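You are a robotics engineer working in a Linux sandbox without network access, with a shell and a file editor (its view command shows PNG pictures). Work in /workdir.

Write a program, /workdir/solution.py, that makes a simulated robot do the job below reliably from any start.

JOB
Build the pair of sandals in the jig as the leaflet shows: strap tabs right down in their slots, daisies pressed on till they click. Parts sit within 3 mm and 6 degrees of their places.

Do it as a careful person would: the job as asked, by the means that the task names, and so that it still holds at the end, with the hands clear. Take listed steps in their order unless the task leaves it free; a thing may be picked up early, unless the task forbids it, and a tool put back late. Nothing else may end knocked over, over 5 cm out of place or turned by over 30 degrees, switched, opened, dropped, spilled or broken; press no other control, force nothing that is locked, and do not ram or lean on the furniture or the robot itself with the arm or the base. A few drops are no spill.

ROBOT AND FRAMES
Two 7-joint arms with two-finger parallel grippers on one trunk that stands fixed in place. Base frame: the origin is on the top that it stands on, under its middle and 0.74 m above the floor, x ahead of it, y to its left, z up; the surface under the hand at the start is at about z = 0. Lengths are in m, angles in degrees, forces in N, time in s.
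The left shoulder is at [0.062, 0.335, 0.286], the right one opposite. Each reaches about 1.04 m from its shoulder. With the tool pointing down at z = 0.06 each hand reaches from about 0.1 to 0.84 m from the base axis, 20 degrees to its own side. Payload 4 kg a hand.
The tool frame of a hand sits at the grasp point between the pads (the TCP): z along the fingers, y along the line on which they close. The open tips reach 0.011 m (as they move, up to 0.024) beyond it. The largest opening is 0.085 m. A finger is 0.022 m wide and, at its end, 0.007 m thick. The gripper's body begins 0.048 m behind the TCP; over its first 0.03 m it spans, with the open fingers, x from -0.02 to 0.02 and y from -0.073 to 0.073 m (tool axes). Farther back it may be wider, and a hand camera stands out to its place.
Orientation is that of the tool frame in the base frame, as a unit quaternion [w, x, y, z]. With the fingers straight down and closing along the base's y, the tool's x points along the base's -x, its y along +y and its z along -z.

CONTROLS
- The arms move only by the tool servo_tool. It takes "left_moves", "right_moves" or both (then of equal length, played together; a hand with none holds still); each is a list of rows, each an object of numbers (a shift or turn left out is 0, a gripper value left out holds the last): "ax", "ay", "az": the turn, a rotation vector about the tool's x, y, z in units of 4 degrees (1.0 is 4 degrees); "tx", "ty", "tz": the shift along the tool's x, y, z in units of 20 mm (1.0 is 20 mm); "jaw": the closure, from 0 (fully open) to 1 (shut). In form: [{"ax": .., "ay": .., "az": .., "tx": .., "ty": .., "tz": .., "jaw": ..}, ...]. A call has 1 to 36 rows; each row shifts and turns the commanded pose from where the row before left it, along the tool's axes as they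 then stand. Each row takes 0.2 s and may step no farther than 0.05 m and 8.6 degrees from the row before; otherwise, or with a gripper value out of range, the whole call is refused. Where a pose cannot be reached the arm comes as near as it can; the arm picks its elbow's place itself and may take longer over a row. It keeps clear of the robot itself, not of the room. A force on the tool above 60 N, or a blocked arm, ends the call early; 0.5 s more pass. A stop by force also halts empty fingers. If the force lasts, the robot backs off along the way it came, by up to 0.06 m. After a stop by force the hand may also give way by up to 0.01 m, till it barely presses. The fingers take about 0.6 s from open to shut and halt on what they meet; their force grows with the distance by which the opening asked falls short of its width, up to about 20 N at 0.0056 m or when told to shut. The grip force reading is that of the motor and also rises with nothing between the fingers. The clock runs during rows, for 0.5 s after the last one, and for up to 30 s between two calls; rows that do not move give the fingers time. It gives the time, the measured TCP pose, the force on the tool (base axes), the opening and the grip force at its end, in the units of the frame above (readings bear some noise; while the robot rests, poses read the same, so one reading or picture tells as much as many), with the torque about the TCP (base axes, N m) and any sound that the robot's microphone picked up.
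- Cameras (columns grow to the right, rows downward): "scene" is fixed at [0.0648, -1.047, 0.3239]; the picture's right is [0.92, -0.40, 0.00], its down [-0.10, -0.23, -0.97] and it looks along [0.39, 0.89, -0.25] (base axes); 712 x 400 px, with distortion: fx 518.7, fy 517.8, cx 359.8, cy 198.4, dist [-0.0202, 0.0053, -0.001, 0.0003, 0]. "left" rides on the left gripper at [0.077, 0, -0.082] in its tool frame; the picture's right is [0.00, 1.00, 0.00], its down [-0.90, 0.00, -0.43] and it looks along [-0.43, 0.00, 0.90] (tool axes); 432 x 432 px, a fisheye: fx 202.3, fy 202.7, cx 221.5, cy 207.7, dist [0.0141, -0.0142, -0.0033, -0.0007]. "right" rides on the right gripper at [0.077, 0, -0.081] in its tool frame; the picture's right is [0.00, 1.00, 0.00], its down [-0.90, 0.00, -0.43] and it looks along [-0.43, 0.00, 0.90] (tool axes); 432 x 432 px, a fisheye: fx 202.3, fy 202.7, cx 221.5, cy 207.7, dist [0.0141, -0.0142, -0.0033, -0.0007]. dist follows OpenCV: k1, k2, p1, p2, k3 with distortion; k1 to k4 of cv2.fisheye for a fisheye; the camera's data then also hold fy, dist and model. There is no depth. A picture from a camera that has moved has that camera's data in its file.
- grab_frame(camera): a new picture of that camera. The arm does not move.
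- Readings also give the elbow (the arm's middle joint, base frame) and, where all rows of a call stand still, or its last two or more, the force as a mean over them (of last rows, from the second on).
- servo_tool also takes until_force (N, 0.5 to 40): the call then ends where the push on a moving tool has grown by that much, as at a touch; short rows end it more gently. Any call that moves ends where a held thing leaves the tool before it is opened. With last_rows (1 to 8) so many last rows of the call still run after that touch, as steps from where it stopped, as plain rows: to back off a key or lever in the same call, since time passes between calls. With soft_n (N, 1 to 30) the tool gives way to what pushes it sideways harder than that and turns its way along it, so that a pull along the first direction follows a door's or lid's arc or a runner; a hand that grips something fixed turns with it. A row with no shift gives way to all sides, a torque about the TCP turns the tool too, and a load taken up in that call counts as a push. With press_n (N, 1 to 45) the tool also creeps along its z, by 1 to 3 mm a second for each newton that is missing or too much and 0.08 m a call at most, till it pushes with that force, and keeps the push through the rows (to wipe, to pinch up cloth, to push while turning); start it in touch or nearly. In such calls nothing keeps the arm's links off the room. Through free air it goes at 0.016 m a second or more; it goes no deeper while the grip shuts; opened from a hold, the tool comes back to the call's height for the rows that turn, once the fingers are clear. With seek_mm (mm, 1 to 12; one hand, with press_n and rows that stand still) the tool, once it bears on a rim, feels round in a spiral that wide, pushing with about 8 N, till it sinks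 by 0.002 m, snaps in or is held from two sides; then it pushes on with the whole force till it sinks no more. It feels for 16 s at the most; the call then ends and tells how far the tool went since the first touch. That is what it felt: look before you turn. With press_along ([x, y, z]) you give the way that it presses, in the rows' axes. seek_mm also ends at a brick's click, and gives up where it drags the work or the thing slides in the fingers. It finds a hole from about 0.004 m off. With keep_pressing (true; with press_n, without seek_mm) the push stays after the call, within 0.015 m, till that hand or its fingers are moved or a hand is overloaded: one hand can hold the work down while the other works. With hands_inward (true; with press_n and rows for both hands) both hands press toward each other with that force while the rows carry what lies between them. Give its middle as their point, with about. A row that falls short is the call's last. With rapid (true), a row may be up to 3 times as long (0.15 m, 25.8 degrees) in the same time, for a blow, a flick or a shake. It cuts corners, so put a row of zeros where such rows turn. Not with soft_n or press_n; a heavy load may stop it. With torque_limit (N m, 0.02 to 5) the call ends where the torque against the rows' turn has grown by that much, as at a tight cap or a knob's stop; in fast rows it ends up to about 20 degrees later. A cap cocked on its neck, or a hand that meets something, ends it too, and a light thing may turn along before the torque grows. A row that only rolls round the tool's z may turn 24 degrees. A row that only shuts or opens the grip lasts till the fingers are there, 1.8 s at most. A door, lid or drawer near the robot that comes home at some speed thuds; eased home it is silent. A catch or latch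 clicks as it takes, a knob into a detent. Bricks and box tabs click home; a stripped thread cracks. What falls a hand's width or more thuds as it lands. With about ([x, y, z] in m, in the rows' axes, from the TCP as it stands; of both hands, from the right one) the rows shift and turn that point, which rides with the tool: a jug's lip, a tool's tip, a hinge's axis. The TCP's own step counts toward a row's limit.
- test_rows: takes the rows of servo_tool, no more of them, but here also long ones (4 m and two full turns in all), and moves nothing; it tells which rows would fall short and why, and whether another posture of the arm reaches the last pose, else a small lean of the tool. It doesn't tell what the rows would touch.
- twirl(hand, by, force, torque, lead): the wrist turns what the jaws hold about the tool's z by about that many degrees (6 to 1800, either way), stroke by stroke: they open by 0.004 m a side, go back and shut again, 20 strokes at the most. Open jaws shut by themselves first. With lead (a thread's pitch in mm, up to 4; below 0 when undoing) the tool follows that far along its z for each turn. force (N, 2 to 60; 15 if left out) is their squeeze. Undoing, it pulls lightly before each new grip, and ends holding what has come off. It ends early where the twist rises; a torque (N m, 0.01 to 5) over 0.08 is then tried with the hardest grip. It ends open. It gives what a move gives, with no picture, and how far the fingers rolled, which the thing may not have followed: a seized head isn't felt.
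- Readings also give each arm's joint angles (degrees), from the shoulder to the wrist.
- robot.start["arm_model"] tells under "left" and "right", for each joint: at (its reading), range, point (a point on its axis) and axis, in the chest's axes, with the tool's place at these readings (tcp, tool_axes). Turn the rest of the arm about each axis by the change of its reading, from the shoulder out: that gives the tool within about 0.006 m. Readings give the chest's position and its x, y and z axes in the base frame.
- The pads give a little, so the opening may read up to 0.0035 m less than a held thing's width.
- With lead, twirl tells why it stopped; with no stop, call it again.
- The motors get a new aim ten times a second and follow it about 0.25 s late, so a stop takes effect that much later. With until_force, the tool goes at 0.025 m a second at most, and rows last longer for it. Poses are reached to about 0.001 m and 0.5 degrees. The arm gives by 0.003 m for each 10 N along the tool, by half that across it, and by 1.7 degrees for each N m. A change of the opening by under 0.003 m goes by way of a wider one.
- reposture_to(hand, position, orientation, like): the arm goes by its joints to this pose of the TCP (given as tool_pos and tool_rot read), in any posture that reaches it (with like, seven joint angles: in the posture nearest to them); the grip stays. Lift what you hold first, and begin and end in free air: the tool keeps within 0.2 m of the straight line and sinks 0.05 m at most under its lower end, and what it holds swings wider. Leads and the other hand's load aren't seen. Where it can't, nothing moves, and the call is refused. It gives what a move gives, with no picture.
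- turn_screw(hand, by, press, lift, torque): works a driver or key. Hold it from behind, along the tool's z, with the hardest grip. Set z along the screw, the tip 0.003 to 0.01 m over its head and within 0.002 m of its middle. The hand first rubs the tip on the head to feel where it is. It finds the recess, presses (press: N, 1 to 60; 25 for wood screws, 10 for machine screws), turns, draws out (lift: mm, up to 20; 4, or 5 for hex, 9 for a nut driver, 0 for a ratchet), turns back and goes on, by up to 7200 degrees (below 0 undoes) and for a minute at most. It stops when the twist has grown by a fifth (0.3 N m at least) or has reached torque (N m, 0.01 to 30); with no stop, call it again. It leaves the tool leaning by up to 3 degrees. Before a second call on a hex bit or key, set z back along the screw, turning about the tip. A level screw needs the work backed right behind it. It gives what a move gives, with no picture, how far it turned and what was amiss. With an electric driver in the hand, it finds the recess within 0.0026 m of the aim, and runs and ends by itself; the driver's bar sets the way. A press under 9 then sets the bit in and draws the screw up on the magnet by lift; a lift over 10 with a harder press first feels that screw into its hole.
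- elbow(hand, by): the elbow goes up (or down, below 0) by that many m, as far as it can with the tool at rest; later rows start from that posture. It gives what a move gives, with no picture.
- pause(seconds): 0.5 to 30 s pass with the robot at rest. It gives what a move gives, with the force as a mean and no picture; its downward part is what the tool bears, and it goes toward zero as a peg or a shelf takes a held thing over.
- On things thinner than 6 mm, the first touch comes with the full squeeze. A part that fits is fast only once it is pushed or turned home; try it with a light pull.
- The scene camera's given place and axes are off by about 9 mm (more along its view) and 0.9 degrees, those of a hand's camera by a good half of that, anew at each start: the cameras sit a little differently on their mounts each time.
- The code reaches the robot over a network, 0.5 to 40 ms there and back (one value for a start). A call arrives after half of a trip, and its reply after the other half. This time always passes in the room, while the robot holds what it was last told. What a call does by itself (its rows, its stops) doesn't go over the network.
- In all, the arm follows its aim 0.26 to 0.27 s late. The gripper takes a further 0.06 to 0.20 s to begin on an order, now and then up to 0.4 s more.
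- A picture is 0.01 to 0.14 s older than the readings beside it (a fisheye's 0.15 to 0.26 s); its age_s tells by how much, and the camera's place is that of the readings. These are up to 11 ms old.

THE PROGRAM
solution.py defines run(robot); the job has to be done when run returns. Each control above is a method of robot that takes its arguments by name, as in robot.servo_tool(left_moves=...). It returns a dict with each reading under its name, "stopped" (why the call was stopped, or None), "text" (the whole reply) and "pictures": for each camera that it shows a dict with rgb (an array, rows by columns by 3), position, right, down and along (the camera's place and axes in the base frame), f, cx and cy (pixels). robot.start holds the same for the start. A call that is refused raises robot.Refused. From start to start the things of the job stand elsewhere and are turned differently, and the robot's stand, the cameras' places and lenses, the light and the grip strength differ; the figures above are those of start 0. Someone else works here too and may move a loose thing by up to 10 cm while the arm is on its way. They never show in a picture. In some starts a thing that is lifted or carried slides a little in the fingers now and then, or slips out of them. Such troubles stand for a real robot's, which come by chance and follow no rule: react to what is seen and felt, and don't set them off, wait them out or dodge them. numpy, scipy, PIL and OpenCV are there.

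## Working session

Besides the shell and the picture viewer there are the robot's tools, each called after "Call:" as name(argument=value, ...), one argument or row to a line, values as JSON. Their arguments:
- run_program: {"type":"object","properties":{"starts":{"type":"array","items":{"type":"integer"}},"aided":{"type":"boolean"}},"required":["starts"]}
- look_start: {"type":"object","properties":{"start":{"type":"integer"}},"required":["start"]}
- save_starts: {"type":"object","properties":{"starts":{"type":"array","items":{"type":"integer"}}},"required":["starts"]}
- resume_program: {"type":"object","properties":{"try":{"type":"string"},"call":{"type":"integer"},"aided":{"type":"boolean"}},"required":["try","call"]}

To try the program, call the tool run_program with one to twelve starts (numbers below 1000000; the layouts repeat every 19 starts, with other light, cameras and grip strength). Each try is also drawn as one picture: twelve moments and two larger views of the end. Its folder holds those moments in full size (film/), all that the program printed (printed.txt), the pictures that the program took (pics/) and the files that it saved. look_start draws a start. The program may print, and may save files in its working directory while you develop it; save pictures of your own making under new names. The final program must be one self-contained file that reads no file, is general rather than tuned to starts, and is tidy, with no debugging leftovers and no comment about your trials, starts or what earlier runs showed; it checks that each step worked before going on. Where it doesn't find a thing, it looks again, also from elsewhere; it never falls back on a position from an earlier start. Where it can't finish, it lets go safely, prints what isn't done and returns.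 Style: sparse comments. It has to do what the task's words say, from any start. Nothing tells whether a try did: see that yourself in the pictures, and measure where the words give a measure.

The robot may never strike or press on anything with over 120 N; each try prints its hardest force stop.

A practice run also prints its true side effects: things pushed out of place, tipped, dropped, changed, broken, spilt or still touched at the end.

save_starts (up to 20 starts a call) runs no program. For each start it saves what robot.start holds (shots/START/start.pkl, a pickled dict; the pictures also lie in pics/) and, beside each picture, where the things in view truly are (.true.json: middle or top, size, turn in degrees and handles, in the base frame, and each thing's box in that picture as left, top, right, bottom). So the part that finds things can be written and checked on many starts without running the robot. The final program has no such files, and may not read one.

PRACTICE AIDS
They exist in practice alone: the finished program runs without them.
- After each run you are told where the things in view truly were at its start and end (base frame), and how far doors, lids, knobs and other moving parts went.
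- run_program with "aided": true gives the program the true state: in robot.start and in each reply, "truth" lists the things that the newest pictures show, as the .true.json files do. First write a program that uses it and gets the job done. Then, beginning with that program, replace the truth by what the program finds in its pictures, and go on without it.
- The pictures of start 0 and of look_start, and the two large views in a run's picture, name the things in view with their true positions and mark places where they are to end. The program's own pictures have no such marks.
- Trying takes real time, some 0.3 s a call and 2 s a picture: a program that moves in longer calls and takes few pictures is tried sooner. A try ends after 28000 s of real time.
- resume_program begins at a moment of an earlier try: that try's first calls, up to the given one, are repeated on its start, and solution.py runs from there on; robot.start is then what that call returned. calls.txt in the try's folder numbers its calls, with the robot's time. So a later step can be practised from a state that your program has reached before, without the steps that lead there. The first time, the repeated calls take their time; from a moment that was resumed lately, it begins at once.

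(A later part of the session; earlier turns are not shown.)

```bash
cd /workdir && cat src/10_geom.py src/20_vision.py
```

```text
"""Builds the pair of sandals in the jig, in the order of the leaflet."""
import re
from collections import namedtuple
from contextlib import suppress
from copy import copy
from functools import cached_property, lru_cache, reduce
from itertools import chain, islice, product
from operator import itemgetter

import cv2
import numpy as np
from scipy import ndimage
from scipy.interpolate import CubicSpline
from scipy.optimize import least_squares
from scipy.spatial import cKDTree
from scipy.spatial.distance import cdist
from scipy.spatial.transform import Rotation

MM = 1e-3
DEG = np.pi / 180
UP = np.array([0.0, 0.0, 1.0])
SIDES = {"left": 1, "right": -1}


# ---------------------------------------------------------------- poses

def unit(v):
    return v / (np.linalg.norm(v, axis=-1, keepdims=True) + 1e-12)


def make_pose(rotation, position):
    pose = np.eye(4)
    pose[:3, :3], pose[:3, 3] = rotation, position
    return pose


def shift(x=0.0, y=0.0, z=0.0):
    return make_pose(np.eye(3), (x, y, z))


def turn(axis, degrees):
    i, j = {"x": (1, 2), "y": (2, 0), "z": (0, 1)}[axis]
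    c, s = np.cos(degrees * DEG), np.sin(degrees * DEG)
    pose = np.eye(4)
    pose[i, i], pose[i, j], pose[j, i], pose[j, j] = c, -s, s, c
    return pose


def inverse(pose):
    return make_pose(pose[:3, :3].T, -pose[:3, 3] @ pose[:3, :3])


def transform(pose, points):
    return np.asarray(points, float) @ pose[:3, :3].T + pose[:3, 3]


def rotation_matrix(vector):
    return cv2.Rodrigues(np.array(vector, float))[0]


def rotation_vector(matrix):
    return Rotation.from_matrix(matrix).as_rotvec()


def nudged(pose, change):
    """The pose shifted by change[:3] and turned in place by change[3:6], in base axes."""
    return make_pose(rotation_matrix(change[3:6]) @ pose[:3, :3], pose[:3, 3] + change[:3])


def difference(pose, origin):
    return np.r_[pose[:3, 3] - origin[:3, 3], rotation_vector(pose[:3, :3] @ origin[:3, :3].T)]


def apart(a, b):
    """Distance and angle in degrees between two poses."""
    change = difference(a, b)
    return np.linalg.norm(change[:3]), np.linalg.norm(change[3:]) / DEG


def angle_between(a, b):
    return np.arccos(np.clip((unit(a) * unit(b)).sum(-1), -1, 1)) / DEG


def wrap(degrees):
    return (degrees + 180) % 360 - 180


def heading(pose):
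    return np.arctan2(pose[..., 1, 0] - pose[..., 0, 1], pose[..., 0, 0] + pose[..., 1, 1]) / DEG


def lean(pose):
    return np.arccos(np.clip(pose[..., 2, 2], -1, 1)) / DEG


def levelled(pose, height=None):
    x, y, z = pose[:3, 3]
    return shift(x, y, z if height is None else height) @ turn("z", heading(pose))


# ---------------------------------------------------------------- shapes

def rectangle(x0, x1, y0, y1):
    return np.array([(x0, y0), (x1, y0), (x1, y1), (x0, y1)], float)


def circle(x, y, radius, corners=16):
    angles = np.arange(corners) * 2 * np.pi / corners
    return np.c_[x + radius * np.cos(angles), y + radius * np.sin(angles)]


def anticlockwise(outline):
    outline = np.asarray(outline, float)
    return outline if cv2.contourArea(outline.astype(np.float32), True) > 0 else outline[::-1]


def along_outline(outline, spacing):
    """Evenly spaced points on a closed outline, and their outward normals."""
    sides = np.roll(outline, -1, 0) - outline
    lengths = np.linalg.norm(sides, axis=1)
    ends = np.cumsum(lengths)
    count = max(4, round(ends[-1] / spacing))
    way = (np.arange(count) + 0.5) * ends[-1] / count
    i = np.searchsorted(ends, way)
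    points = outline[i] + sides[i] * (1 - (ends[i] - way) / lengths[i])[:, None]
    return points, unit(sides[i])[:, ::-1] * (1, -1)


def at_height(points, height):
    return np.c_[points, np.broadcast_to(height, len(points))]


class Prism:
    """An outline (mm) drawn out from low to high; axes names its two directions and the third."""

    def __init__(self, outline, low, high, axes="xyz"):
        self.outline, self.low, self.high = anticlockwise(outline) * MM, low * MM, high * MM
        self.order = ["xyz".index(axis) for axis in axes]
        self.back = np.argsort(self.order)
        self.sides = np.roll(self.outline, -1, 0) - self.outline
        self.least = np.r_[self.outline.min(0), self.low]
        self.most = np.r_[self.outline.max(0), self.high]

    def encloses(self, points):
        offset = points[:, None] - self.outline
        spans = (offset[..., 1] >= 0) != (offset[..., 1] >= self.sides[:, 1])
        cross = offset[..., 0] * self.sides[:, 1] - offset[..., 1] * self.sides[:, 0]
        return (spans & (cross * self.sides[:, 1] < 0)).sum(1) % 2 == 1

    def distance(self, points, within):
        """Signed distances; those above `within` are only lower bounds."""
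        points = points[:, self.order]
        beyond = np.maximum(self.least - points, points - self.most)
        result = np.linalg.norm(np.maximum(beyond, 0), axis=1)
        near = result <= within
        if near.any():
            flat = points[near, :2]
            offset = flat[:, None] - self.outline
            share = np.clip((offset * self.sides).sum(2) / (self.sides ** 2).sum(1), 0, 1)
            gap = np.sqrt(((offset - share[..., None] * self.sides) ** 2).sum(2).min(1))
            both = np.c_[np.where(self.encloses(flat), -gap, gap), beyond[near, 2]]
            result[near] = np.linalg.norm(np.maximum(both, 0), axis=1) + np.minimum(both.max(1), 0)
        return result

    def blocks(self, eye, targets):
        """Which of the sight lines from the eye to the targets pass through the prism."""
        eye = eye[self.order]
        ways = targets[:, self.order] - eye + 1e-12
        a, b = (self.least - eye) / ways, (self.most - eye) / ways
        enter, leave = np.minimum(a, b).max(1).clip(0), np.maximum(a, b).min(1).clip(None, 1)
        hit = enter < leave
        if hit.any():
            start = eye[:2] + ways[hit, :2] * enter[hit, None]
            run = ways[hit, :2] * (leave - enter)[hit, None]
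            offset = self.outline - start[:, None]
            det = run[:, :1] * self.sides[:, 1] - run[:, 1:] * self.sides[:, 0] + 1e-18
            t = (offset[..., 0] * self.sides[:, 1] - offset[..., 1] * self.sides[:, 0]) / det
            s = (offset[..., 0] * run[:, 1:] - offset[..., 1] * run[:, :1]) / det
            hit[hit] = ((t >= 0) & (t <= 1) & (s >= 0) & (s <= 1)).any(1) | self.encloses(start)
        return hit

    def skin(self, spacing):
        """Points all over the surface."""
        ring = along_outline(self.outline, spacing)[0]
        if len(self.outline) <= 8:
            ring = np.vstack([ring, self.outline])
        xs, ys, zs = (np.linspace(a, b, int(np.ceil((b - a) / spacing)) + 1)
                      for a, b in zip(self.least, self.most))
        mesh = np.array(list(product(xs[1:-1], ys[1:-1]))).reshape(-1, 2)
        mesh = mesh[self.encloses(mesh)]
        layers = [at_height(ring, z) for z in zs] + [at_height(mesh, z) for z in zs[[0, -1]]]
        return np.vstack(layers)[:, self.back]

    def edges(self, spacing):
        """Rows of point, tangent and the normals of the two faces that meet there."""
        rows = [rim_edges(self.outline, self.high, spacing),
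                rim_edges(self.outline, self.low, spacing, facing=-1)]
        normals = at_height(unit(self.sides)[:, ::-1] * (1, -1), 0)
        upright = np.tile(UP, (len(normals), 1))
        for z in np.arange(self.low + spacing / 2, self.high, spacing):
            rows.append(np.stack(
                [at_height(self.outline, z), upright, normals, np.roll(normals, 1, 0)], 1))
        return np.vstack(rows)[..., self.back]


def rim_edges(outline, height, spacing, facing=1, outward=1):
    points, normals = along_outline(anticlockwise(outline), spacing)
    normals = at_height(normals * outward, 0)
    faces = np.tile(UP * facing, (len(points), 1))
    return np.stack([at_height(points, height), np.cross(faces, normals), faces, normals], 1)


def box(x0, x1, y0, y1, z0, z1):
    return Prism(rectangle(x0, x1, y0, y1), z0, z1)


class Edges:
    """Edges to look for: a "silhouette", the "rim" of a top face, or the rim of a dark "hole"."""

    def __init__(self, style, material, rows):
        self.style, self.material, self.rows = style, material, np.vstack(rows)


def silhouette(material, prisms, spacing):
    return Edges("silhouette", material, [prism.edges(spacing * MM) for prism in prisms])


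def rims(material, outlines, height, spacing, style="rim", facing=1):
    outward = -1 if style == "hole" else 1
    return Edges(style, material, [
        rim_edges(outline * MM, height * MM, spacing * MM, facing, outward) for outline in outlines])


class Shape:
    """A rigid body; x points to the toe and z up, from the underside, as it sits in the sandal."""

    def __init__(self, prisms, edges=(), spacing=6):
        self.prisms, self.edges = prisms, edges
        self.skin = np.vstack([prism.skin(spacing * MM) for prism in prisms])
        self.least, self.most = self.skin.min(0), self.skin.max(0)
        self.middle = (self.least + self.most) / 2
        self.radius = np.linalg.norm(self.skin - self.middle, axis=1).max()

    def blocks(self, eye, targets):
        return np.any([prism.blocks(eye, targets) for prism in self.prisms], 0)


# Measures of the kit in mm; the right foot mirrors the left.
FOOT = [
    (97.6, -12.5), (95.8, -0.8), (90.2, 10.1), (82.1, 18.9), (72.5, 26.7), (60.7, 32.1),
    (51.6, 35.0), (39.3, 37.9), (26.0, 38.2), (15.4, 36.8), (4.3, 35.3), (-7.5, 33.6),
    (-18.3, 32.4), (-29.1, 32.2), (-40.7, 31.7), (-51.7, 31.5), (-63.2, 30.6), (-75.4, 29.2),
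    (-87.2, 24.0), (-95.5, 13.9), (-97.5, 1.5), (-94.7, -9.9), (-87.3, -18.5), (-77.7, -23.3),
    (-66.9, -24.9), (-55.7, -26.1), (-44.5, -25.1), (-33.3, -23.8), (-21.9, -23.1), (-10.5, -24.4),
    (0.5, -26.9), (11.6, -29.6), (22.3, -33.0), (33.2, -36.2), (44.3, -37.7), (55.5, -38.3),
    (66.6, -38.1), (77.2, -35.6), (87.3, -31.1), (94.8, -23.4)]
FOOT_APART = 55.45
PINS = [(-102.6, 56.3), (102.6, 44.7), (-68.7, 91), (-68.7, 25.6), (58.3, 94.3), (65, 12.4)]
PEGS = [(68, -4.5), (-65, 2.6)]
THICKNESS = {"board": 9.2, "jig": 12, "print": 0, "sole": 8, "cork": 16, "footbed": 9}
TAB_LENGTH = 14
STUD_FOOT, STUD_TOP = 45.7, 51
STRAPS = {
    "toe strap": dict(place=(40, 0.25), width=27.7, tab=22, span=30, widest=21, arch=[
        (30.4, 14), (30.5, 21), (29.8, 28), (26.3, 34.3), (19.5, 39.8), (10, 42.6), (0, 43.7)]),
    "instep strap": dict(place=(-12, 4.45), width=19.6, tab=14, span=21.5, widest=38, arch=[
        (21.8, 14), (23.2, 24), (24.9, 35), (24, 45), (19.8, 52.4), (11.3, 58.3), (0, 60.2)]),
}


def foot_outline(side):
    knots = np.array(FOOT + FOOT[:1])
    spline = CubicSpline(np.arange(len(knots)), knots, bc_type="periodic")
    return spline(np.arange(0, len(FOOT), 0.5)) * (1, side)


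def board_shape():
    plate = rectangle(-162.5, 162.5, -450, 450)
    holders = [box(117.5, 152.5, y - 42, y + 42, 0, 25) for y in (-340, -220, 220, 340)]
    return Shape([Prism(plate, 0, THICKNESS["board"])] + holders,
                 [rims("board", [plate], THICKNESS["board"], 10)], spacing=40)


def leaflet_shape():
    base = box(-96.5, 103, -210, 210, 0, 2)
    sheet = Prism([(-98.5, 0), (-93, 0), (47.5, 264), (42.5, 265)], -210, 210, "xzy")
    prop = Prism([(-93, 0), (96.5, 0), (47.5, 264)], -130, 130, "xzy")
    return Shape([base, sheet, prop], spacing=16)


def wall_shape():
    return Shape([box(3, 200, -1000, 1000, 0, 1000)], spacing=500)


def trunk_shape():
    posts = [Prism(circle(60, y, 55), 0, 340) for y in (330, -330)]
    return Shape(posts + [Prism(circle(0, 0, 45), 0, 900)], spacing=40)


def jig_shape():
    top = THICKNESS["jig"]
    plate = rectangle(-118, 112, -115, 115)
    pins = [Prism(circle(x, y * side, 4, 10), top, top + 8) for x, y in PINS for side in (1, -1)]
    prints = [foot_outline(side) + (0, side * FOOT_APART) for side in (1, -1)]
    return Shape([Prism(plate, 0, top)] + pins, [rims("print", prints, top, 2.5)], spacing=20)


def layer_shape(kind, side):
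    top = THICKNESS[kind]
    body = Prism(foot_outline(side), 0, top)
    if kind == "print":
        return Shape([body], [rims(kind, [foot_outline(side)], top, 2.5)], spacing=9)
    if kind == "sole":
        pegs = [Prism(circle(x, y * side, 4, 10), top, 28) for x, y in PEGS]
        return Shape([body] + pegs, [silhouette(kind, [body], 2.5)], spacing=9)
    holes = [circle(x, y * side, 4.4) for x, y in PEGS] if kind == "cork" else []
    for strap, leg in product(STRAPS.values(), (1, -1)):
        x, y = strap["place"][0], side * strap["place"][1] + leg * strap["span"]
        half = strap["tab"] / 2 + 0.5
        holes.append(rectangle(x - half, x + half, y - 2, y + 2))
    edges = [rims(kind, [foot_outline(side)], top, 3), rims("layer", holes, top, 1.5, "hole")]
    return Shape([body], edges, spacing=9)


def strap_shape(kind):
    strap = STRAPS[kind]
    half = np.array(strap["arch"])
    knots = np.vstack([half, half[-2::-1] * (-1, 1)])
    way = np.r_[0, np.cumsum(np.linalg.norm(np.diff(knots, axis=0), axis=1))]
    spline, steps = CubicSpline(way, knots), np.linspace(0, way[-1], 33)
    across = 1.15 * unit(spline(steps, 1))[:, ::-1] * (1, -1)
    band = np.vstack([spline(steps) + across, (spline(steps) - across)[::-1]])
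    prisms = [Prism(band, -strap["width"] / 2, strap["width"] / 2, "yzx")]
    tab = np.array([(-1.5, TAB_LENGTH), (-1.5, 2), (-0.5, 0), (0.5, 0), (1.5, 2), (1.5, TAB_LENGTH)])
    for leg in (1, -1):
        prisms.append(Prism(tab + (leg * strap["span"], 0), -strap["tab"] / 2, strap["tab"] / 2, "yzx"))
    edges = [silhouette("strap", prisms, 1.5)]
    if kind == "toe strap":
        prisms += [Prism(circle(0, 0, 8), STUD_FOOT - 2, STUD_FOOT),
                   Prism(circle(0, 0, 2.3, 10), STUD_FOOT, STUD_TOP)]
    return Shape(prisms, edges, spacing=5)


def daisy_shape():
    angles = np.arange(48) * 7.5 * DEG
    off_petal = (angles + 22.5 * DEG) % (45 * DEG) - 22.5 * DEG
    radii = 9.6 * np.cos(off_petal) + np.sqrt(4.6 ** 2 - (9.6 * np.sin(off_petal)) ** 2)
    petals = np.c_[radii * np.cos(angles), radii * np.sin(angles)]
    edges = [rims("petal", [petals], 7.4, 1.5), rims("yolk", [circle(0, 0, 5.1, 32)], 9.1, 0.5),
             rims("petal", [petals], 0.5, 1.5, facing=-1),
             rims("petal", [circle(0, 0, 2.9)], 0, 0.4, "hole", facing=-1)]
    return Shape([Prism(petals, 0, 7.3), Prism(circle(0, 0, 4), 7.3, 9)], edges, spacing=4)


@lru_cache(maxsize=None)
def shape_of(kind, side=0):
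    if kind in STRAPS:
        return strap_shape(kind)
    if side:
        return layer_shape(kind, side)
    return {"board": board_shape, "leaflet": leaflet_shape, "wall": wall_shape,
            "trunk": trunk_shape, "jig": jig_shape, "daisy": daisy_shape}[kind]()


def tip_reach(opening):
    """How far the finger tips stand beyond the TCP."""
    return np.sqrt(0.0575 ** 2 - (opening / 2 - 0.0055) ** 2) - 0.0332


def both_fingers(outline, half_width):
    return [Prism(np.array(outline) * (side, 1), -half_width, half_width, "yzx") for side in (1, -1)]


@lru_cache(maxsize=None)
def hand_shapes(opening_mm):
    """The finger ends, and the rest of the hand up to the wrist, in the tool frame."""
    y, z = opening_mm / 2, tip_reach(opening_mm * MM) / MM
    pad = [(y, z), (y + 7, z), (y + 7, z - 5), (y + 13, z - 7), (y + 14, z - 38), (y, z - 38)]
    knuckle = (np.interp(opening_mm, (0, 42, 85), (64, 70, 72)), -64 - opening_mm / 3.4)
    link = [(y + 1, z - 37), (y + 31, z - 42), knuckle, (knuckle[0] - 8, knuckle[1] - 6), (8, -84)]
    palm = [(-25, -48), (25, -48), (43, -80), (43, -100), (-43, -100), (-43, -80)]
    body = both_fingers(link, 19.5) + [Prism(palm, -22, 22, "yzx"), box(-57, 34, -20, 20, -122, -80)]
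    wrist = [box(55, 100, -21, 21, -120, -80), box(0, 66, -46, 46, -165, -130),
             Prism(circle(0, 0, 40), -135, -100), Prism(circle(0, 0, 50), -360, -135)]
    return Shape(both_fingers(pad, 11), spacing=5), Shape(body, spacing=12), Shape(wrist, spacing=16)


def hand_things(tool, opening):
    return [Body(shape, tool) for shape in hand_shapes(int(np.clip(round(opening / MM), 0, 85)))]


class Body:
    def __init__(self, shape, pose):
        self.shape, self.pose = shape, pose

    @property
    def middle(self):
        return transform(self.pose, self.shape.middle)

    def local(self, points):
        return (points - self.pose[:3, 3]) @ self.pose[:3, :3]

    def blocks(self, eye, targets):
        return self.shape.blocks(self.local(eye), self.local(targets))

    def outside(self, local):
        return np.maximum(self.shape.least - local, local - self.shape.most).max(-1)

    def gap(self, other, within):
        """The distance between the two bodies, or `within` if that is less."""
        pairs = ((self, other), (other, self))
        if any(a.outside(a.local(b.middle)) > b.shape.radius + within for a, b in pairs):
            return within
        for a, b in pairs:
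            points = transform(inverse(a.pose) @ b.pose, b.shape.skin)
            points = points[a.outside(points) < max(within, 0)]
            for prism in a.shape.prisms if len(points) else ():
                within = min(within, prism.distance(points, max(within, 0)).min())
        return within


class Thing(Body):
    def __init__(self, kind, pose, side=0):
        super().__init__(shape_of(kind, side), pose)
        self.kind, self.side, self.quality = kind, side, 0.0


# ---------------------------------------------------------------- pictures

# Ranges of redness, yellowness and lightness, logarithmic and relative to the grey board.
MATERIALS = {
    "print": ((-0.3, 0.08), (-0.8, -0.14), (-1.3, 0.4)),
    "board": ((-0.1, 0.1), (-0.12, 0.12), (-0.5, 0.2)),
    "plate": ((-0.1, 0.13), (-0.14, 0.12), (0.08, 2)),
    "wood": ((-0.12, 0.15), (0.2, 0.9), (-1, 0.5)),
    "sole": ((-0.06, 0.2), (-0.12, 0.2), (-4, -0.4)),
    "cork": ((-0.04, 0.22), (0.26, 1.0), (-0.9, 0.4)),
    "footbed": ((-0.1, 0.12), (-0.06, 0.24), (0.03, 2)),
    "layer": ((-0.1, 0.22), (-0.06, 1.0), (-0.6, 2)),
    "strap": ((0.25, 4), (-0.5, 0.6), (-4, 2)),
    "toe strap": ((0.6, 4), (-0.5, 0.6), (-4, -0.2)),
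    "instep strap": ((0.28, 0.78), (-0.5, 0.3), (-4, 2)),
    "petal": ((-0.1, 0.14), (-0.12, 0.2), (-0.7, 2)),
    "yolk": ((-1.5, -0.07), (0.33, 4), (-1.8, 2)),
}
SOFTNESS = np.array([0.05, 0.06, 0.25])
CAMERA = shift(0.0769, 0, -0.0815) @ turn("y", -25.49) @ turn("z", 90)


def likeness(tones, material):
    low, high = np.transpose(MATERIALS[material])
    inside = np.minimum(tones - low, high - tones) / SOFTNESS
    return np.clip(0.5 + inside, 0, 1).prod(-1)


def sample(image, pixels, interpolation=cv2.INTER_LINEAR):
    return cv2.remap(image, np.ascontiguousarray(pixels, np.float32), None, interpolation)


def reported_pose(picture):
    axes = np.transpose([picture["right"], picture["down"], picture["along"]])
    return make_pose(Rotation.from_matrix(axes).as_matrix(), picture["position"])


def grey_of(pixels):
    """The logarithmic colour of the board, from pixels that also show warmer things."""
    logs = np.log(np.vstack([part.reshape(-1, 3) for part in pixels]) + 6)
    logs = logs[logs[:, 1] > np.median(logs[:, 1]) - 0.5]
    order = np.argsort(logs[:, 0] - logs[:, 2])
    return np.median(logs[order[len(order) // 5:len(order) // 2]], 0)


class Mount:
    """A hand camera's stated pose in the tool frame, the error of that, and its colour cast."""

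    def __init__(self, picture, tool_position):
        ahead = (reported_pose(picture) @ inverse(CAMERA))[:3, 3] - tool_position
        self.stated = CAMERA @ shift(z=ahead @ picture["along"])
        self.error = np.eye(4)
        self.grey = None


class Shot:
    """A picture from a hand's fisheye camera."""

    def __init__(self, picture, mount, opening):
        self.rgb = np.asarray(picture["rgb"], np.float32)
        self.focal = np.array([picture["f"], picture["fy"]])
        self.centre = np.array([picture["cx"], picture["cy"]])
        self.bend = np.r_[picture["dist"][::-1], 1]
        self.mount, self.opening, self.reported = mount, opening, reported_pose(picture)

    @property
    def tool(self):
        return self.reported @ inverse(self.mount.stated)

    @property
    def pose(self):
        return self.reported @ self.mount.error

    @property
    def eye(self):
        return self.pose[:3, 3]

    def taken_from(self, tool):
        other = copy(self)
        other.reported = tool @ self.mount.stated
        return other

    def middle_colours(self):
        x, y = self.centre.astype(int)
        return self.rgb[y - 140:y + 20, x - 150:x + 150]

    def colours(self, points):
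        return sample(self.rgb, self.project(points)[None])[0][self.shows(points)]

    def project(self, points, pose=None):
        local = transform(inverse(self.pose if pose is None else pose), points)
        off_axis = np.linalg.norm(local[..., :2], axis=-1) + 1e-12
        angle = np.minimum(np.arctan2(off_axis, local[..., 2]), 1.3)
        scale = angle * np.polyval(self.bend, angle ** 2) / off_axis
        return local[..., :2] * scale[..., None] * self.focal + self.centre

    def rays(self, pixels):
        flat = (pixels - self.centre) / self.focal
        bent = angle = np.linalg.norm(flat, axis=-1, keepdims=True) + 1e-12
        for _ in range(5):
            angle = bent / np.polyval(self.bend, np.minimum(angle, 1.3) ** 2)
        local = np.concatenate([flat / bent * np.sin(angle), np.cos(angle)], -1)
        return local @ self.pose[:3, :3].T

    def tones(self, rgb):
        red, green, blue = np.moveaxis(np.log(np.maximum(rgb, 0) + 6) - self.mount.grey, -1, 0)
        glare = np.clip(rgb[..., 1] - 235, 0, 20) / 200
        return np.stack([red - green + 0.65 * (blue - green), green - blue, green + glare], -1)

    def shows(self, points, things=()):
        """Which points are in the picture and hidden neither by the hand nor by the things."""
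        pixels = self.project(points)
        seen = np.linalg.norm((pixels - self.centre) / self.focal, axis=1) < 1.04
        seen &= ((pixels > 4) & (pixels < np.array(self.rgb.shape[1::-1]) - 5)).all(1)
        for body in hand_things(self.tool, self.opening)[:2]:
            seen[seen] = ~body.blocks(self.eye, points[seen])
        for thing in things:
            ends = points[seen] + 3 * MM * unit(self.eye - points[seen])
            seen[seen] = ~thing.blocks(self.eye, ends)
        return seen


# ---------------------------------------------------------------- fitting shapes to edges

def visible_edges(shot, shape, edges, pose, others):
    """The edge points that this picture should show, their pixels and outward normals."""
    eye = transform(inverse(pose), shot.eye)
    sight = unit(eye - edges.rows[:, 0])
    first, second = (sight * edges.rows[:, 2]).sum(1), (sight * edges.rows[:, 3]).sum(1)
    keep = first * second < 0 if edges.style == "silhouette" else first > 0.25
    points, tangents, face, flank = np.moveaxis(edges.rows[keep], 1, 0)
    outward = unit(np.cross(tangents, sight[keep]))
    guide = face + flank if edges.style == "silhouette" else flank
    outward *= np.sign((outward * guide).sum(1))[:, None]
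    pixel = np.linalg.norm(eye - points, axis=1, keepdims=True) / shot.focal[0]
    keep = np.ones(len(points), bool)
    for margin in (-3, 3):
        way = outward if edges.style == "silhouette" else flank
        keep[keep] = shot.shows(transform(pose, (points + margin * pixel * way)[keep]), others)
    if edges.style == "silhouette":
        for margin in (0.3, 2.5):
            beside = (points + margin * pixel * outward)[keep]
            keep[keep] = ~shape.blocks(eye, eye + 4 * (beside - eye))
    points, tangents, outward = points[keep], tangents[keep], outward[keep]
    pixels = shot.project(transform(pose, points))
    normals = unit(shot.project(transform(pose, points + 1e-4 * tangents)) - pixels)[:, ::-1] * (1, -1)
    beside = shot.project(transform(pose, points + 1e-4 * outward)) - pixels
    return points, pixels, normals * np.sign((normals * beside).sum(1))[:, None]


def find_edges(shot, edges, pixels, normals, reach):
    """Offsets along the normals to the most fitting step in the picture, and which are sound."""
    steps = np.arange(-reach - 3, reach + 3.01, 0.5)
    rgb = sample(shot.rgb, pixels[:, None] + normals[:, None] * steps[:, None], cv2.INTER_CUBIC)
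    tones = shot.tones(ndimage.gaussian_filter1d(rgb, 0.8, axis=1))
    alike = likeness(tones, edges.material)
    inner, outer = np.roll(alike, 3, 1), np.roll(alike, -4, 1)
    slope = np.gradient(tones, 0.5, axis=1)
    if edges.style == "hole":
        strength = -slope[..., 2] * 0.5
    elif edges.material == "strap":
        strength = -slope[..., 0] * 2
    elif edges.material == "yolk":
        strength = -slope[..., 1]
    elif edges.material in ("sole", "print"):
        strength = slope[..., 2] + np.abs(slope[..., 1])
    else:
        strength = np.linalg.norm(slope * (2, 1.5, 1), axis=2)
    strength = np.maximum(strength, 0)
    score = strength / (strength + 0.12) * (0.1 + 0.9 * inner) * (1 - 0.6 * outer)
    score *= 1 - 0.4 * (steps / (reach + 1)) ** 2
    peak = (strength >= np.roll(strength, 1, 1)) & (strength >= np.roll(strength, -1, 1))
    score *= peak & (np.abs(steps) <= reach)
    rows, best = np.arange(len(pixels)), score.argmax(1).clip(6, len(steps) - 7)

    # Blur mixes light, not pixel values, so the exact place is taken in linear light.
    light = (np.maximum(rgb, 0) / 255) ** 2.2
    contrast = light[rows, best + 4] - light[rows, best - 4]
    rise = ndimage.gaussian_filter1d((light * contrast[:, None]).sum(2), 1.3, axis=1, order=1)
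    top = best - 2 + rise[rows[:, None], best[:, None] + np.arange(-2, 3)].argmax(1)
    a, b, c = rise[rows, top - 1], rise[rows, top], rise[rows, top + 1]
    fraction = np.clip(0.5 * (a - c) / np.minimum(a - 2 * b + c, -1e-12), -0.5, 0.5)
    return steps[top] + 0.5 * fraction, score[rows, best] > 0.12


def match_edges(shot, shape, pose, reach, others=()):
    """Model points with the pixels and normals of their edges, and how many were looked for."""
    matches, expected = [np.zeros((0, 7))], 0
    for edges in shape.edges:
        points, pixels, normals = visible_edges(shot, shape, edges, pose, others)
        if len(points):
            offsets, sound = find_edges(shot, edges, pixels, normals, reach)
            matches.append(np.c_[points, pixels + normals * offsets[:, None], normals][sound])
            expected += len(points)
    return np.vstack(matches), expected


def misses(shot, matches, pose, camera=None):
    pixels = shot.project(transform(pose, matches[:, :3]), camera)
    return ((pixels - matches[:, 3:5]) * matches[:, 5:]).sum(1)


def leeway(across, up, tilt, yaw):
    """How far a pose may plausibly be off, from mm and degrees."""
    return np.array([across * MM, across * MM, up * MM, tilt * DEG, tilt * DEG, yaw * DEG])


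LOOSE = leeway(30, 10, 15, 30)
LYING = leeway(30, 0.02, 0.01, 30)


class Fit:
    """Draws a shape onto its edges in the pictures; quality is the share of them that agree.

    The spread is in base axes about the shape's middle, or in the given frame.
    """

    def __init__(self, shape, shots, guess, spread=LOOSE, reaches=(6, 3, 2), others=(), frame=None):
        frame = shift(*transform(guess, shape.middle)) if frame is None else frame
        local = inverse(frame) @ guess
        self.pose, change = guess, np.zeros(6)

        def posed(change):
            return frame @ make_pose(rotation_matrix(change[3:]), change[:3]) @ local

        def errors(change):
            pose = posed(change)
            return np.concatenate([misses(shot, matches, pose) for shot, (matches, _) in zip(shots, found)])

        for reach in reaches:
            found = [match_edges(shot, shape, self.pose, reach, others) for shot in shots]
            for scale in (0.6, 0.4, 0.25, 0.2):
                miss = errors(change)
                slope = np.transpose([errors(change + 1e-5 * d) - miss for d in np.eye(6)]) / 1e-5
                weighted = slope.T / (1 + (miss / (scale * reach)) ** 2) / reach
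                change -= np.linalg.solve(weighted @ slope + np.diag(spread ** -2),
                                          weighted @ miss + change * spread ** -2)
            self.pose = posed(change)
        self.count = sum(expected for _, expected in found)
        self.quality = np.exp(-errors(change) ** 2).sum() / max(self.count, 30)


def calibrate(mount, shots, jig):
    """Finds how the camera sits on the hand from several views of the jig's footprints."""
    shape, values = shape_of("jig"), np.zeros(9)
    spread = np.r_[leeway(8, 8, 1, 1), 0.05, 0.05, 0.5]

    def poses(values):
        return nudged(np.eye(4), values), nudged(jig, np.r_[values[6:8], 0, 0, 0, values[8]])

    def errors(values):
        error, pose = poses(values)
        return np.concatenate([misses(shot, matches, pose, shot.reported @ error)
                               for shot, (matches, _) in zip(shots, found)] + [values / spread])

    for reach in (24, 12, 5, 2.5, 2):
        found = [match_edges(shot, shape, poses(values)[1], reach) for shot in shots]
        values = least_squares(errors, values, loss="cauchy", f_scale=reach / 6, x_scale=MM).x
        mount.error = poses(values)[0]
    quality = np.exp(-errors(values) ** 2).sum() / max(sum(n for _, n in found), 300)
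    return poses(values)[1], quality
```

```bash
cd /workdir && cat src/30_find.py src/40_arm.py
```

```text
# ---------------------------------------------------------------- finding things

def steps_in(tones, faint=0.01):
    """Edge strength as a complex number whose angle is twice that of the edge's normal."""
    dx, dy = np.gradient(tones * np.float32((2, 2, 1)), axis=(0, 1))
    return ((dx + 1j * dy) ** 2).sum(2) / ((dx ** 2 + dy ** 2).sum(2) + faint)


class Plan:
    """The pictures laid over each other on a level plane."""

    CELL = 2.5 * MM
    CORNER = np.array([0.0, -0.9])
    CELLS = (360, 720)

    def __init__(self, shots, height, screens=()):
        self.height = height
        cells = np.moveaxis(np.indices(self.CELLS), 0, -1)
        points = at_height((self.CORNER + cells * self.CELL).reshape(-1, 2), height)
        self.points = points.reshape(*self.CELLS, 3)
        sparse = self.points[2::4, 2::4]
        self.views = []
        for shot in shots:
            seen = shot.shows(sparse.reshape(-1, 3), screens).reshape(sparse.shape[:2])
            detail = (shot.eye[2] - height) / np.linalg.norm(sparse - shot.eye, axis=2) ** 3
            weight = ndimage.binary_erosion(seen) * np.minimum(detail, 12) ** 3
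            tones = shot.tones(sample(shot.rgb, shot.project(self.points)))
            self.views.append((tones.astype(np.float16), weight))

    def layers(self):
        for tones, weight in self.views:
            yield tones.astype(np.float32), weight.repeat(4, 0).repeat(4, 1)

    def blend(self, measure):
        total, weights = 0, 1e-9
        for tones, weight in self.layers():
            total, weights = total + weight * measure(tones), weights + weight
        return total / weights

    def material(self, name):
        return self.blend(lambda tones: likeness(tones, name))

    def best(self, measure):
        return reduce(np.maximum, (measure(tones) * (weight > 1) for tones, weight in self.layers()))

    @cached_property
    def steps(self):
        return ndimage.gaussian_filter(self.blend(steps_in), 1)

    def stencils(self, outline, angle, margin):
        """The turned outline's inside, a band round it, and its edge as `steps_in` gives it."""
        points = outline @ turn("z", angle)[:2, :2].T / self.CELL
        half = (np.abs(points).max(0) + margin / self.CELL + 2).astype(int)
        inside = np.zeros(2 * half + 1, np.uint8)
        cv2.fillPoly(inside, [np.round((points + half)[:, ::-1] * 16).astype(np.int32)], 1, shift=4)
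        away = cv2.distanceTransform(1 - inside, cv2.DIST_L2, 5) * self.CELL
        dx, dy = np.gradient(ndimage.gaussian_filter(inside.astype(float), 1))
        return [stencil / np.abs(stencil).sum()
                for stencil in (inside, (away > 0) & (away <= margin), (dx + 1j * dy) ** 2)]

    def best_poses(self, score, angles, count):
        """The poses at the highest peaks of score(angle), which is a layer of the plan."""
        scores = np.fromiter(map(score, angles), (np.float32, self.CELLS), len(angles))
        poses = []
        for _ in range(count):
            a, i, j = np.unravel_index(scores.argmax(), scores.shape)
            if poses and scores[a, i, j] < 0.1:
                break
            x, y = self.CORNER + np.array([i, j]) * self.CELL
            poses.append(shift(x, y, self.height) @ turn("z", angles[a]))
            alike = np.abs(wrap(np.array(angles) - angles[a])) < 60
            scores[alike, max(i - 8, 0):i + 9, max(j - 8, 0):j + 9] = 0
        return poses

    def outlines(self, outline, layer, angles, count, margin=8 * MM):
        """Where the outline best encloses the layer."""
        def score(angle):
            inside, band, edge = self.stencils(outline, angle, margin)
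            filled = correlate(layer, inside)
            return filled * (filled - correlate(layer, band) + 3 * correlate(self.steps, edge))
        return self.best_poses(score, angles, count)


def correlate(layer, stencil):
    if np.iscomplexobj(layer):
        return correlate(layer.real, stencil.real) + correlate(layer.imag, stencil.imag)
    return cv2.filter2D(np.ascontiguousarray(layer, np.float32), -1, stencil.astype(np.float32),
                        borderType=cv2.BORDER_CONSTANT)


def share_seen(shot, thing, screens):
    return shot.shows(transform(thing.pose, thing.shape.skin[::12]), screens).mean()


def best_shots(shots, thing, screens=(), count=3):
    """The pictures that show the thing in most detail."""
    details = [share_seen(shot, thing, screens) ** 2 / np.linalg.norm(shot.eye - thing.middle)
               for shot in shots]
    return [shots[i] for i in np.argsort(details)[::-1][:count] if details[i] > 0.4 * max(details)]


def distinct(things):
    kept = []
    for thing in sorted(things, key=lambda thing: -thing.quality):
        if all(np.linalg.norm(thing.middle - other.middle) > 0.02 for other in kept):
            kept.append(thing)
    return kept


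def strap_colour_match(strap, shots):
    """From 0 to 1: the toe strap is deep red, the instep strap pink."""
    points = transform(strap.pose, strap.shape.skin)
    tones = np.vstack([np.zeros(3)] + [shot.tones(shot.colours(points)) for shot in shots])
    deeper = np.percentile(tones[:, 0] - 0.25 * tones[:, 2], 65) - 0.86
    match = np.clip(0.75 + deeper / (0.3 if strap.kind == "toe strap" else -0.3), 0, 1)
    return match * min(1, 2 * likeness(tones, "strap").mean()) ** 2


def confirmed(candidates, shots, screens, spread=LOOSE):
    """The candidates fitted to the pictures, the best first and none twice."""
    for thing in candidates:
        views = best_shots(shots, thing, screens)
        reaches = (12, 6, 3, 2) if thing.kind == "jig" else (6, 4, 3, 2) if thing.side else (4, 3, 2, 2)
        if views:
            fit = Fit(thing.shape, views, thing.pose, spread, reaches, screens)
            thing.pose = fit.pose
            seen = sum(share_seen(view, thing, screens) for view in views)
            thing.quality = fit.quality * min(1, seen / 0.8)
            if thing.kind in STRAPS:
                thing.quality *= strap_colour_match(thing, views)
    return distinct(candidates)


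def find_jig(shots):
    top = THICKNESS["board"] + THICKNESS["jig"]
    plan = Plan(shots, top * MM)
    blue, plate = plan.material("print"), plan.material("plate")

    def score(angle):
        stencils = [plan.stencils((foot_outline(side) + (0, side * FOOT_APART)) * MM, angle, 0.012)
                    for side in (1, -1)]
        return sum(correlate(blue, inside - band) + correlate(plate, band - inside)
                   for inside, band, _ in stencils)

    jig = Thing("jig", levelled(plan.best_poses(score, range(0, 360, 4), 1)[0], THICKNESS["board"] * MM))
    return confirmed([jig], best_shots(shots, jig, count=1), (), LYING)[0]


def find_furniture(shots):
    """The board, the leaflet, and the wall that rises behind the table."""
    plan, above = Plan(shots, 0), Plan(shots, THICKNESS["board"] * MM)
    table = plan.best(lambda tones: likeness(tones, "wood"))

    def cover(kind, plan, layer):
        pose = plan.outlines(shape_of(kind).prisms[0].outline, layer, np.arange(-20, 20.1, 0.5), 1)[0]
        return Thing(kind, levelled(pose, 0))

    board = cover("board", above, np.maximum(0.5 - table / 2, above.material("board")))
    board.pose = Fit(board.shape, shots, board.pose, LYING).pose
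    local = transform(inverse(board.pose), plan.points)
    strip = (local[..., 0] > board.shape.most[0]) & (np.abs(local[..., 1]) < board.shape.most[1])
    widths = np.bincount((local[strip][:, 0] / plan.CELL).astype(int), table[strip])
    near = np.argmax(widths[:-6] - widths[6:]) * plan.CELL
    edge = near + widths[round(near / plan.CELL):][:8].sum() / widths.max() * plan.CELL
    leaflet = cover("leaflet", plan, (1 - table) * strip * (local[..., 0] < edge))
    return board, leaflet, Thing("wall", board.pose @ shift(x=edge))


def layer_guesses(kind, side, shots, screens, height):
    plan = Plan(shots, height + THICKNESS[kind] * MM, screens)
    places = plan.outlines(foot_outline(side) * MM, plan.material(kind), range(0, 360, 6), 5)
    return [levelled(place, height) for place in places]


def daisy_guesses(kind, side, shots, screens, height):
    plan = Plan(shots, height + 7 * MM, screens)
    (heart, _, _), (_, ring, _), (_, around, edge) = (
        plan.stencils(circle(0, 0, radius * MM), 0, 5.2 * MM) for radius in (2.5, 4.5, 12.3))

    def flower(tones):
        blue = tones[..., 2] - tones[..., 1]
        white = correlate(blue, ring)
        uneven = np.sqrt(np.abs(correlate(blue ** 2, ring) - white ** 2))
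        contrast = np.minimum(white - correlate(blue, heart), 2 * (white - correlate(blue, around)))
        return (np.tanh(contrast.clip(0) / (uneven + 0.05)) * correlate(likeness(tones, "petal"), ring)
                * correlate(steps_in(tones, 0.003), edge))

    score = (plan.blend(flower) + plan.best(flower)) / 2
    faces = (np.eye(4), shift(z=8 * MM) @ turn("x", 180))
    return [levelled(place, height) @ turn("z", angle) @ face
            for place in plan.best_poses(lambda _: score, [0], 6) for angle, face in product((0, 15, 30), faces)]


def strap_poses(kind, shots, place):
    """Poses in which a strap near the place best covers the patches of its colour."""
    shape = shape_of(kind)
    whole = shape.skin[::len(shape.skin) // 120]
    tabs_hidden = np.maximum(whole, (-1, -1, TAB_LENGTH * MM))
    rests = [(tabs_hidden, "y", 0), (whole, "x", 90), (whole, "x", -90),
             *((whole, "y", tilt) for tilt in (0, 90, 180, 270))]
    points, turns = map(np.array, zip(*(
        (skin - shape.middle, (turn("z", yaw) @ turn(axis, tilt))[:3, :3])
        for skin, axis, tilt in rests for yaw in range(0, 180, 45))))
    middles = np.tile(place, (len(turns), 1))
    patches = []
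    for shot in shots:
        sight = place - shot.eye
        axes = np.linalg.svd(sight[None])[2][1:]
        own, glossy = (likeness(shot.tones(shot.rgb), name) > 0.4 for name in (kind, "strap"))
        rays = shot.rays(np.argwhere(ndimage.binary_closing(own, iterations=8) & glossy)[:, ::-1])
        patch = rays @ axes.T * (sight @ sight) / np.maximum(rays @ sight, 1e-6)[:, None]
        patch = patch[np.linalg.norm(patch, axis=1) < 0.06]
        if len(patch) > 20:
            patches.append((shot.eye, sight, axes, patch[::1 + len(patch) // 130]))
    if not patches:
        return []
    for _ in range(25):
        arms = points @ turns.transpose(0, 2, 1)
        normal, pull, cost = np.diag([0.1] * 3 + [4e-5] * 3), 0, 0
        for eye, sight, axes, patch in patches:
            offsets = arms + middles[:, None] - eye
            drawn = offsets @ axes.T * ((sight @ sight) / (offsets @ sight))[..., None]
            gaps = ((drawn ** 2).sum(2)[..., None] - 2 * drawn @ patch.T + (patch ** 2).sum(1))
            nearest = gaps.argmin(1)[..., None]
            miss = np.hstack([patch[gaps.argmin(2)] - drawn, patch - np.take_along_axis(drawn, nearest, 1)])
            levers = np.cross(np.hstack([arms, np.take_along_axis(arms, nearest, 1)])[:, :, None], axes)
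            slope = np.concatenate([np.broadcast_to(axes, levers.shape), levers], 3)
            size = np.linalg.norm(miss, axis=2)
            weight = np.clip(size / (2 * MM) - 0.7, 0.02, 1) / (1 + (size / 0.012) ** 2) / size.shape[1]
            normal = normal + np.einsum("hpai,hpaj->hij", slope * weight[..., None, None], slope)
            pull = pull + np.einsum("hpai,hpa->hi", slope, miss * weight[..., None])
            cost = cost + np.clip(size, 2 * MM, 10 * MM).mean(1)
        change = np.linalg.solve(normal, pull[..., None])[..., 0] * 1.3
        middles = middles + change[:, :3]
        turns = Rotation.from_rotvec(change[:, 3:]).as_matrix() @ turns
    best = {*np.argsort(cost)[:3], *(4 * np.arange(len(rests)) + cost.reshape(-1, 4).argmin(1))}
    return [make_pose(turns[i], middles[i]) @ shift(*-shape.middle) for i in best]


def strap_guesses(kind, side, shots, screens, height):
    plan = Plan(shots, height + 0.025, screens)
    amount = 4 * ndimage.gaussian_filter(plan.material(kind), 0.022 / plan.CELL)
    amount *= amount == ndimage.maximum_filter(amount, 9)
    guesses = []
    for place in plan.best_poses(lambda _: amount, [0], 3):
        views = best_shots(shots, Thing(kind, levelled(place, height)), screens)
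        guesses += strap_poses(kind, views, place[:3, 3])
    return guesses


def find_parts(kind, side, shots, screens, height=6 * MM):
    """All parts of a kind that rest at about that height, the surest first."""
    guess = layer_guesses if side else strap_guesses if kind in STRAPS else daisy_guesses
    masks = [screen for screen in screens if kind != "daisy" or not screen.side]
    return confirmed([Thing(kind, pose, side) for pose in guess(kind, side, shots, masks, height)], shots, screens)


def variants(part, shots):
    """Other poses that the part may have if it was not fitted well."""
    if part.kind in STRAPS:
        return strap_poses(part.kind, shots, part.middle)
    if part.side:
        hinges = [shift(0, y, THICKNESS[part.kind] * MM) for y in (-0.03, 0.03)]
        tilts = [turn("x", roll) for roll in (-45, -30, -15, 15, 30, 45)] + [turn("y", 8), turn("y", -8)]
    else:
        hinges = [shift(z=8 * MM) @ turn("z", yaw) for yaw in range(0, 360, 60)]
        tilts = [turn("x", 30) @ turn("z", yaw) for yaw in (0, 22.5)]
    return [part.pose @ hinge @ tilt @ inverse(hinge) for hinge, tilt in product(hinges, tilts)]


def polished(part, shots, screens):
    while part.quality < 0.8:
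        poses = [part.pose] + variants(part, best_shots(shots, part, screens))
        best = confirmed([Thing(part.kind, pose, part.side) for pose in poses], shots, screens)[0]
        if best.quality < part.quality + 0.05:
            return max(part, best, key=lambda thing: thing.quality)
        part = best
    return part


# ---------------------------------------------------------------- the arms

UPPER_ARM, FOREARM, HAND = 0.4208, 0.3143, 0.3095
WIDEST = 0.085
STAND_OFF = 0.07
STIFFNESS = 2200
DOWN = turn("x", 180)


class Setback(Exception):
    """A step did not go as it was meant to."""


def pointing_down(x, y, z, yaw=0.0):
    return shift(x, y, z) @ turn("z", yaw) @ DOWN


def wrist_of(tool):
    return tool[..., :3, 3] - HAND * tool[..., :3, 2]


def straight(start, end, step=0.04):
    change = difference(end, start)
    distance, angle = apart(end, start)
    count = int(max(distance / step, angle / 7)) + 1
    return [nudged(start, change * (i + 1) / count) for i in range(count)]


class Arm:
    def __init__(self, robot, name):
        self.robot, self.name, self.side = robot, name, SIDES[name]
        axes = robot.start["arm_model"][name]["point"]
        self.shoulder = np.add(robot.start["chest position"], (*axes[0][:2], axes[1][2]))
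        self.held, self.grip, self.width, self.clicked = None, None, 0.0, False
        self.bias = np.zeros(3)
        self.mount = Mount(robot.start["pictures"][name], robot.start[f"{name}_tool_pos"])
        self.read(robot.start)
        self.shot = Shot(robot.start["pictures"][name], self.mount, self.opening)

    def read(self, reply):
        w, x, y, z = reply[f"{self.name}_tool_rot"]
        axes = Rotation.from_quat([x, y, z, w]).as_matrix()
        self.pose = make_pose(axes, reply[f"{self.name}_tool_pos"] - self.bias)
        self.opening = reply[f"{self.name}_gripper_width"]
        self.force = np.array(reply[f"{self.name}_wrist_force"])
        self.joints = np.array(reply[f"{self.name}_joint angles"])
        for sound in re.findall("snap|click|pop", reply.get("heard") or ""):
            self.clicked = sound != "pop"
        self.reply = reply

    def look(self):
        picture = self.robot.grab_frame(camera=self.name)["pictures"][self.name]
        self.shot = Shot(picture, self.mount, self.opening)
        self.bias += (self.pose - self.shot.tool)[:3, 3]
        self.pose = self.shot.tool
        keep(self, picture)  #dbg
        return self.shot

    def bearing(self, point):
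        way = point - self.shoulder
        return np.arctan2(way[..., 1], way[..., 0]) / DEG

    def skeleton(self, tool):
        """Shoulder, elbow (held upward), wrist and TCP."""
        wrist = wrist_of(tool)
        span = np.linalg.norm(wrist - self.shoulder, axis=-1, keepdims=True)
        out = (wrist - self.shoulder) / span
        along = (span ** 2 + UPPER_ARM ** 2 - FOREARM ** 2) / (2 * span)
        rise = np.sqrt(np.maximum(UPPER_ARM ** 2 - along ** 2, 0)) * unit(UP - out[..., 2:] * out)
        return [self.shoulder, self.shoulder + along * out + rise, wrist, tool[..., :3, 3]]

    def twist(self, tool):
        """How far the hand is turned from having its camera on the far side."""
        return wrap(heading(tool @ DOWN) - self.bearing(wrist_of(tool)))

    def strain(self, tool, slack=0):
        """How awkward each pose is for the arm; infinite where a joint comes near its stop."""
        shoulder, elbow, wrist, tcp = self.skeleton(tool)
        tilt = 180 - lean(tool)
        span = np.linalg.norm(wrist - shoulder, axis=-1)
        forward = 90 - angle_between(elbow - shoulder, (wrist - shoulder) * (1, 1, 0))
        bend = angle_between(wrist - elbow, tool[..., :3, 2])
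        twist = abs(self.twist(tool)) + 0.6 * tilt
        across = np.maximum(-self.side * wrist[..., 1], -self.side * tcp[..., 1])
        excess = [(0.264 - span) / 0.01, (span - 0.705) / 0.015, (10 - forward) / 3,
                  (bend - 106) / 6, (tilt - 70) / 5, (twist - 155) / 10,
                  (abs(self.bearing(wrist)) - 110) / 10, (across - 0.26) / 0.08]
        tight = np.max([(0.3 - span) / 0.04, (span - 0.65) / 0.04, (16 - forward) / 6,
                        (across - 0.05) / 0.15], 0).clip(0)
        cost = (twist / 140) ** 4 + tight ** 2 + np.maximum(bend - 90, 15 - bend).clip(0) / 20
        return cost + np.where(np.max(excess, 0) > slack, np.inf, 0)

    def effort(self, tool):
        """The strain of coming in to a grasp."""
        return np.maximum(self.strain(tool), self.strain(tool @ shift(z=-STAND_OFF), slack=0.5))

    def sweep(self, waypoints):
        """Poses a row apart through the waypoints, turning the way that the wrist can."""
        states = []
        for pose in waypoints:
            yaw = self.bearing(wrist_of(pose)) + self.twist(pose)
            tilt = rotation_vector((turn("z", -yaw) @ pose @ DOWN)[:3, :3]) / DEG
            states.append(np.r_[pose[:3, 3], tilt, yaw])
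        legs = np.diff(states, axis=0)
        rows = np.maximum(np.linalg.norm(legs[:, :3], axis=1) / 0.04, np.linalg.norm(legs[:, 3:], axis=1) / 7)
        poses = []
        for first, leg, count in zip(states, legs, np.ceil(rows - 0.01).astype(int)):
            for state in first + leg * np.linspace(0, 1, count + 1)[1:, None]:
                tilt = make_pose(rotation_matrix(state[3:6] * DEG), 0)
                poses.append(shift(*state[:3]) @ turn("z", state[6]) @ tilt @ DOWN)
        return poses

    def rows(self, poses):
        steps = (inverse(a) @ b for a, b in zip([self.pose] + poses, poses))
        values = (np.r_[step[:3, 3] / 0.02, rotation_vector(step[:3, :3]) / (4 * DEG)] for step in steps)
        return [dict(zip(("tx", "ty", "tz", "ax", "ay", "az"), row.tolist())) for row in values]

    def can_follow(self, poses):
        poses = poses[::-(1 + len(poses) // 37)][::-1] or [self.pose]
        reply = self.robot.test_rows(**{f"{self.name}_moves": self.rows(poses)})
        tested(reply)  #dbg
        return f"{self.name} hand would fall short" not in reply

    def follow(self, poses, opening=None, still=2, **options):
        rows = self.rows(poses) + [{} for _ in range(still)]
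        if opening is not None:
            rows[0]["jaw"] = float(np.clip(1 - opening / WIDEST, 0, 1))
        last = poses[-1] if poses else self.pose  #dbg
        for first in range(0, len(rows), 36):
            self.read(self.robot.servo_tool(**{f"{self.name}_moves": rows[first:first + 36]}, **options))
            trace(self, last, len(rows), options)  #dbg
            if self.reply["stopped"]:
                return False
        return True

    def move(self, goal, step=0.04, **options):
        return self.follow(straight(self.pose, goal, step), **options)

    def set_opening(self, opening):
        self.follow([], opening)

    def push(self, force, rows, **options):
        along = (-UP @ self.pose[:3, :3]).tolist()
        self.follow([], still=rows, press_n=force, press_along=along, **options)

    def ease(self):
        """Takes the load off the hand without lifting it."""
        for _ in range(3):
            if self.force[2] > 3:
                self.move(shift(z=(self.force[2] - 1.5) / STIFFNESS) @ self.pose, 5 * MM)

    def unwind(self, x, y, z):
        """Goes by the joints to a posture with the elbow up and the wrist straight."""
        bearing = self.bearing(np.array([x, y, z]))
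        tool = pointing_down(x, y, z, bearing)
        upper, fore = np.arccos(unit(np.diff(self.skeleton(tool), axis=0))[:2, 2]) / DEG
        like = np.array([-self.side * bearing, upper, 0, fore - upper, 0, 180 - fore, 0])
        orientation = np.roll(Rotation.from_matrix(tool[:3, :3]).as_quat(), 1)
        with suppress(self.robot.Refused):
            self.read(self.robot.reposture_to(hand=self.name, position=tool[:3, 3].tolist(),
                                              orientation=orientation.tolist(), like=like.tolist()))
        trace(self, tool, "UNWIND", {})  #dbg
        self.follow([])
```

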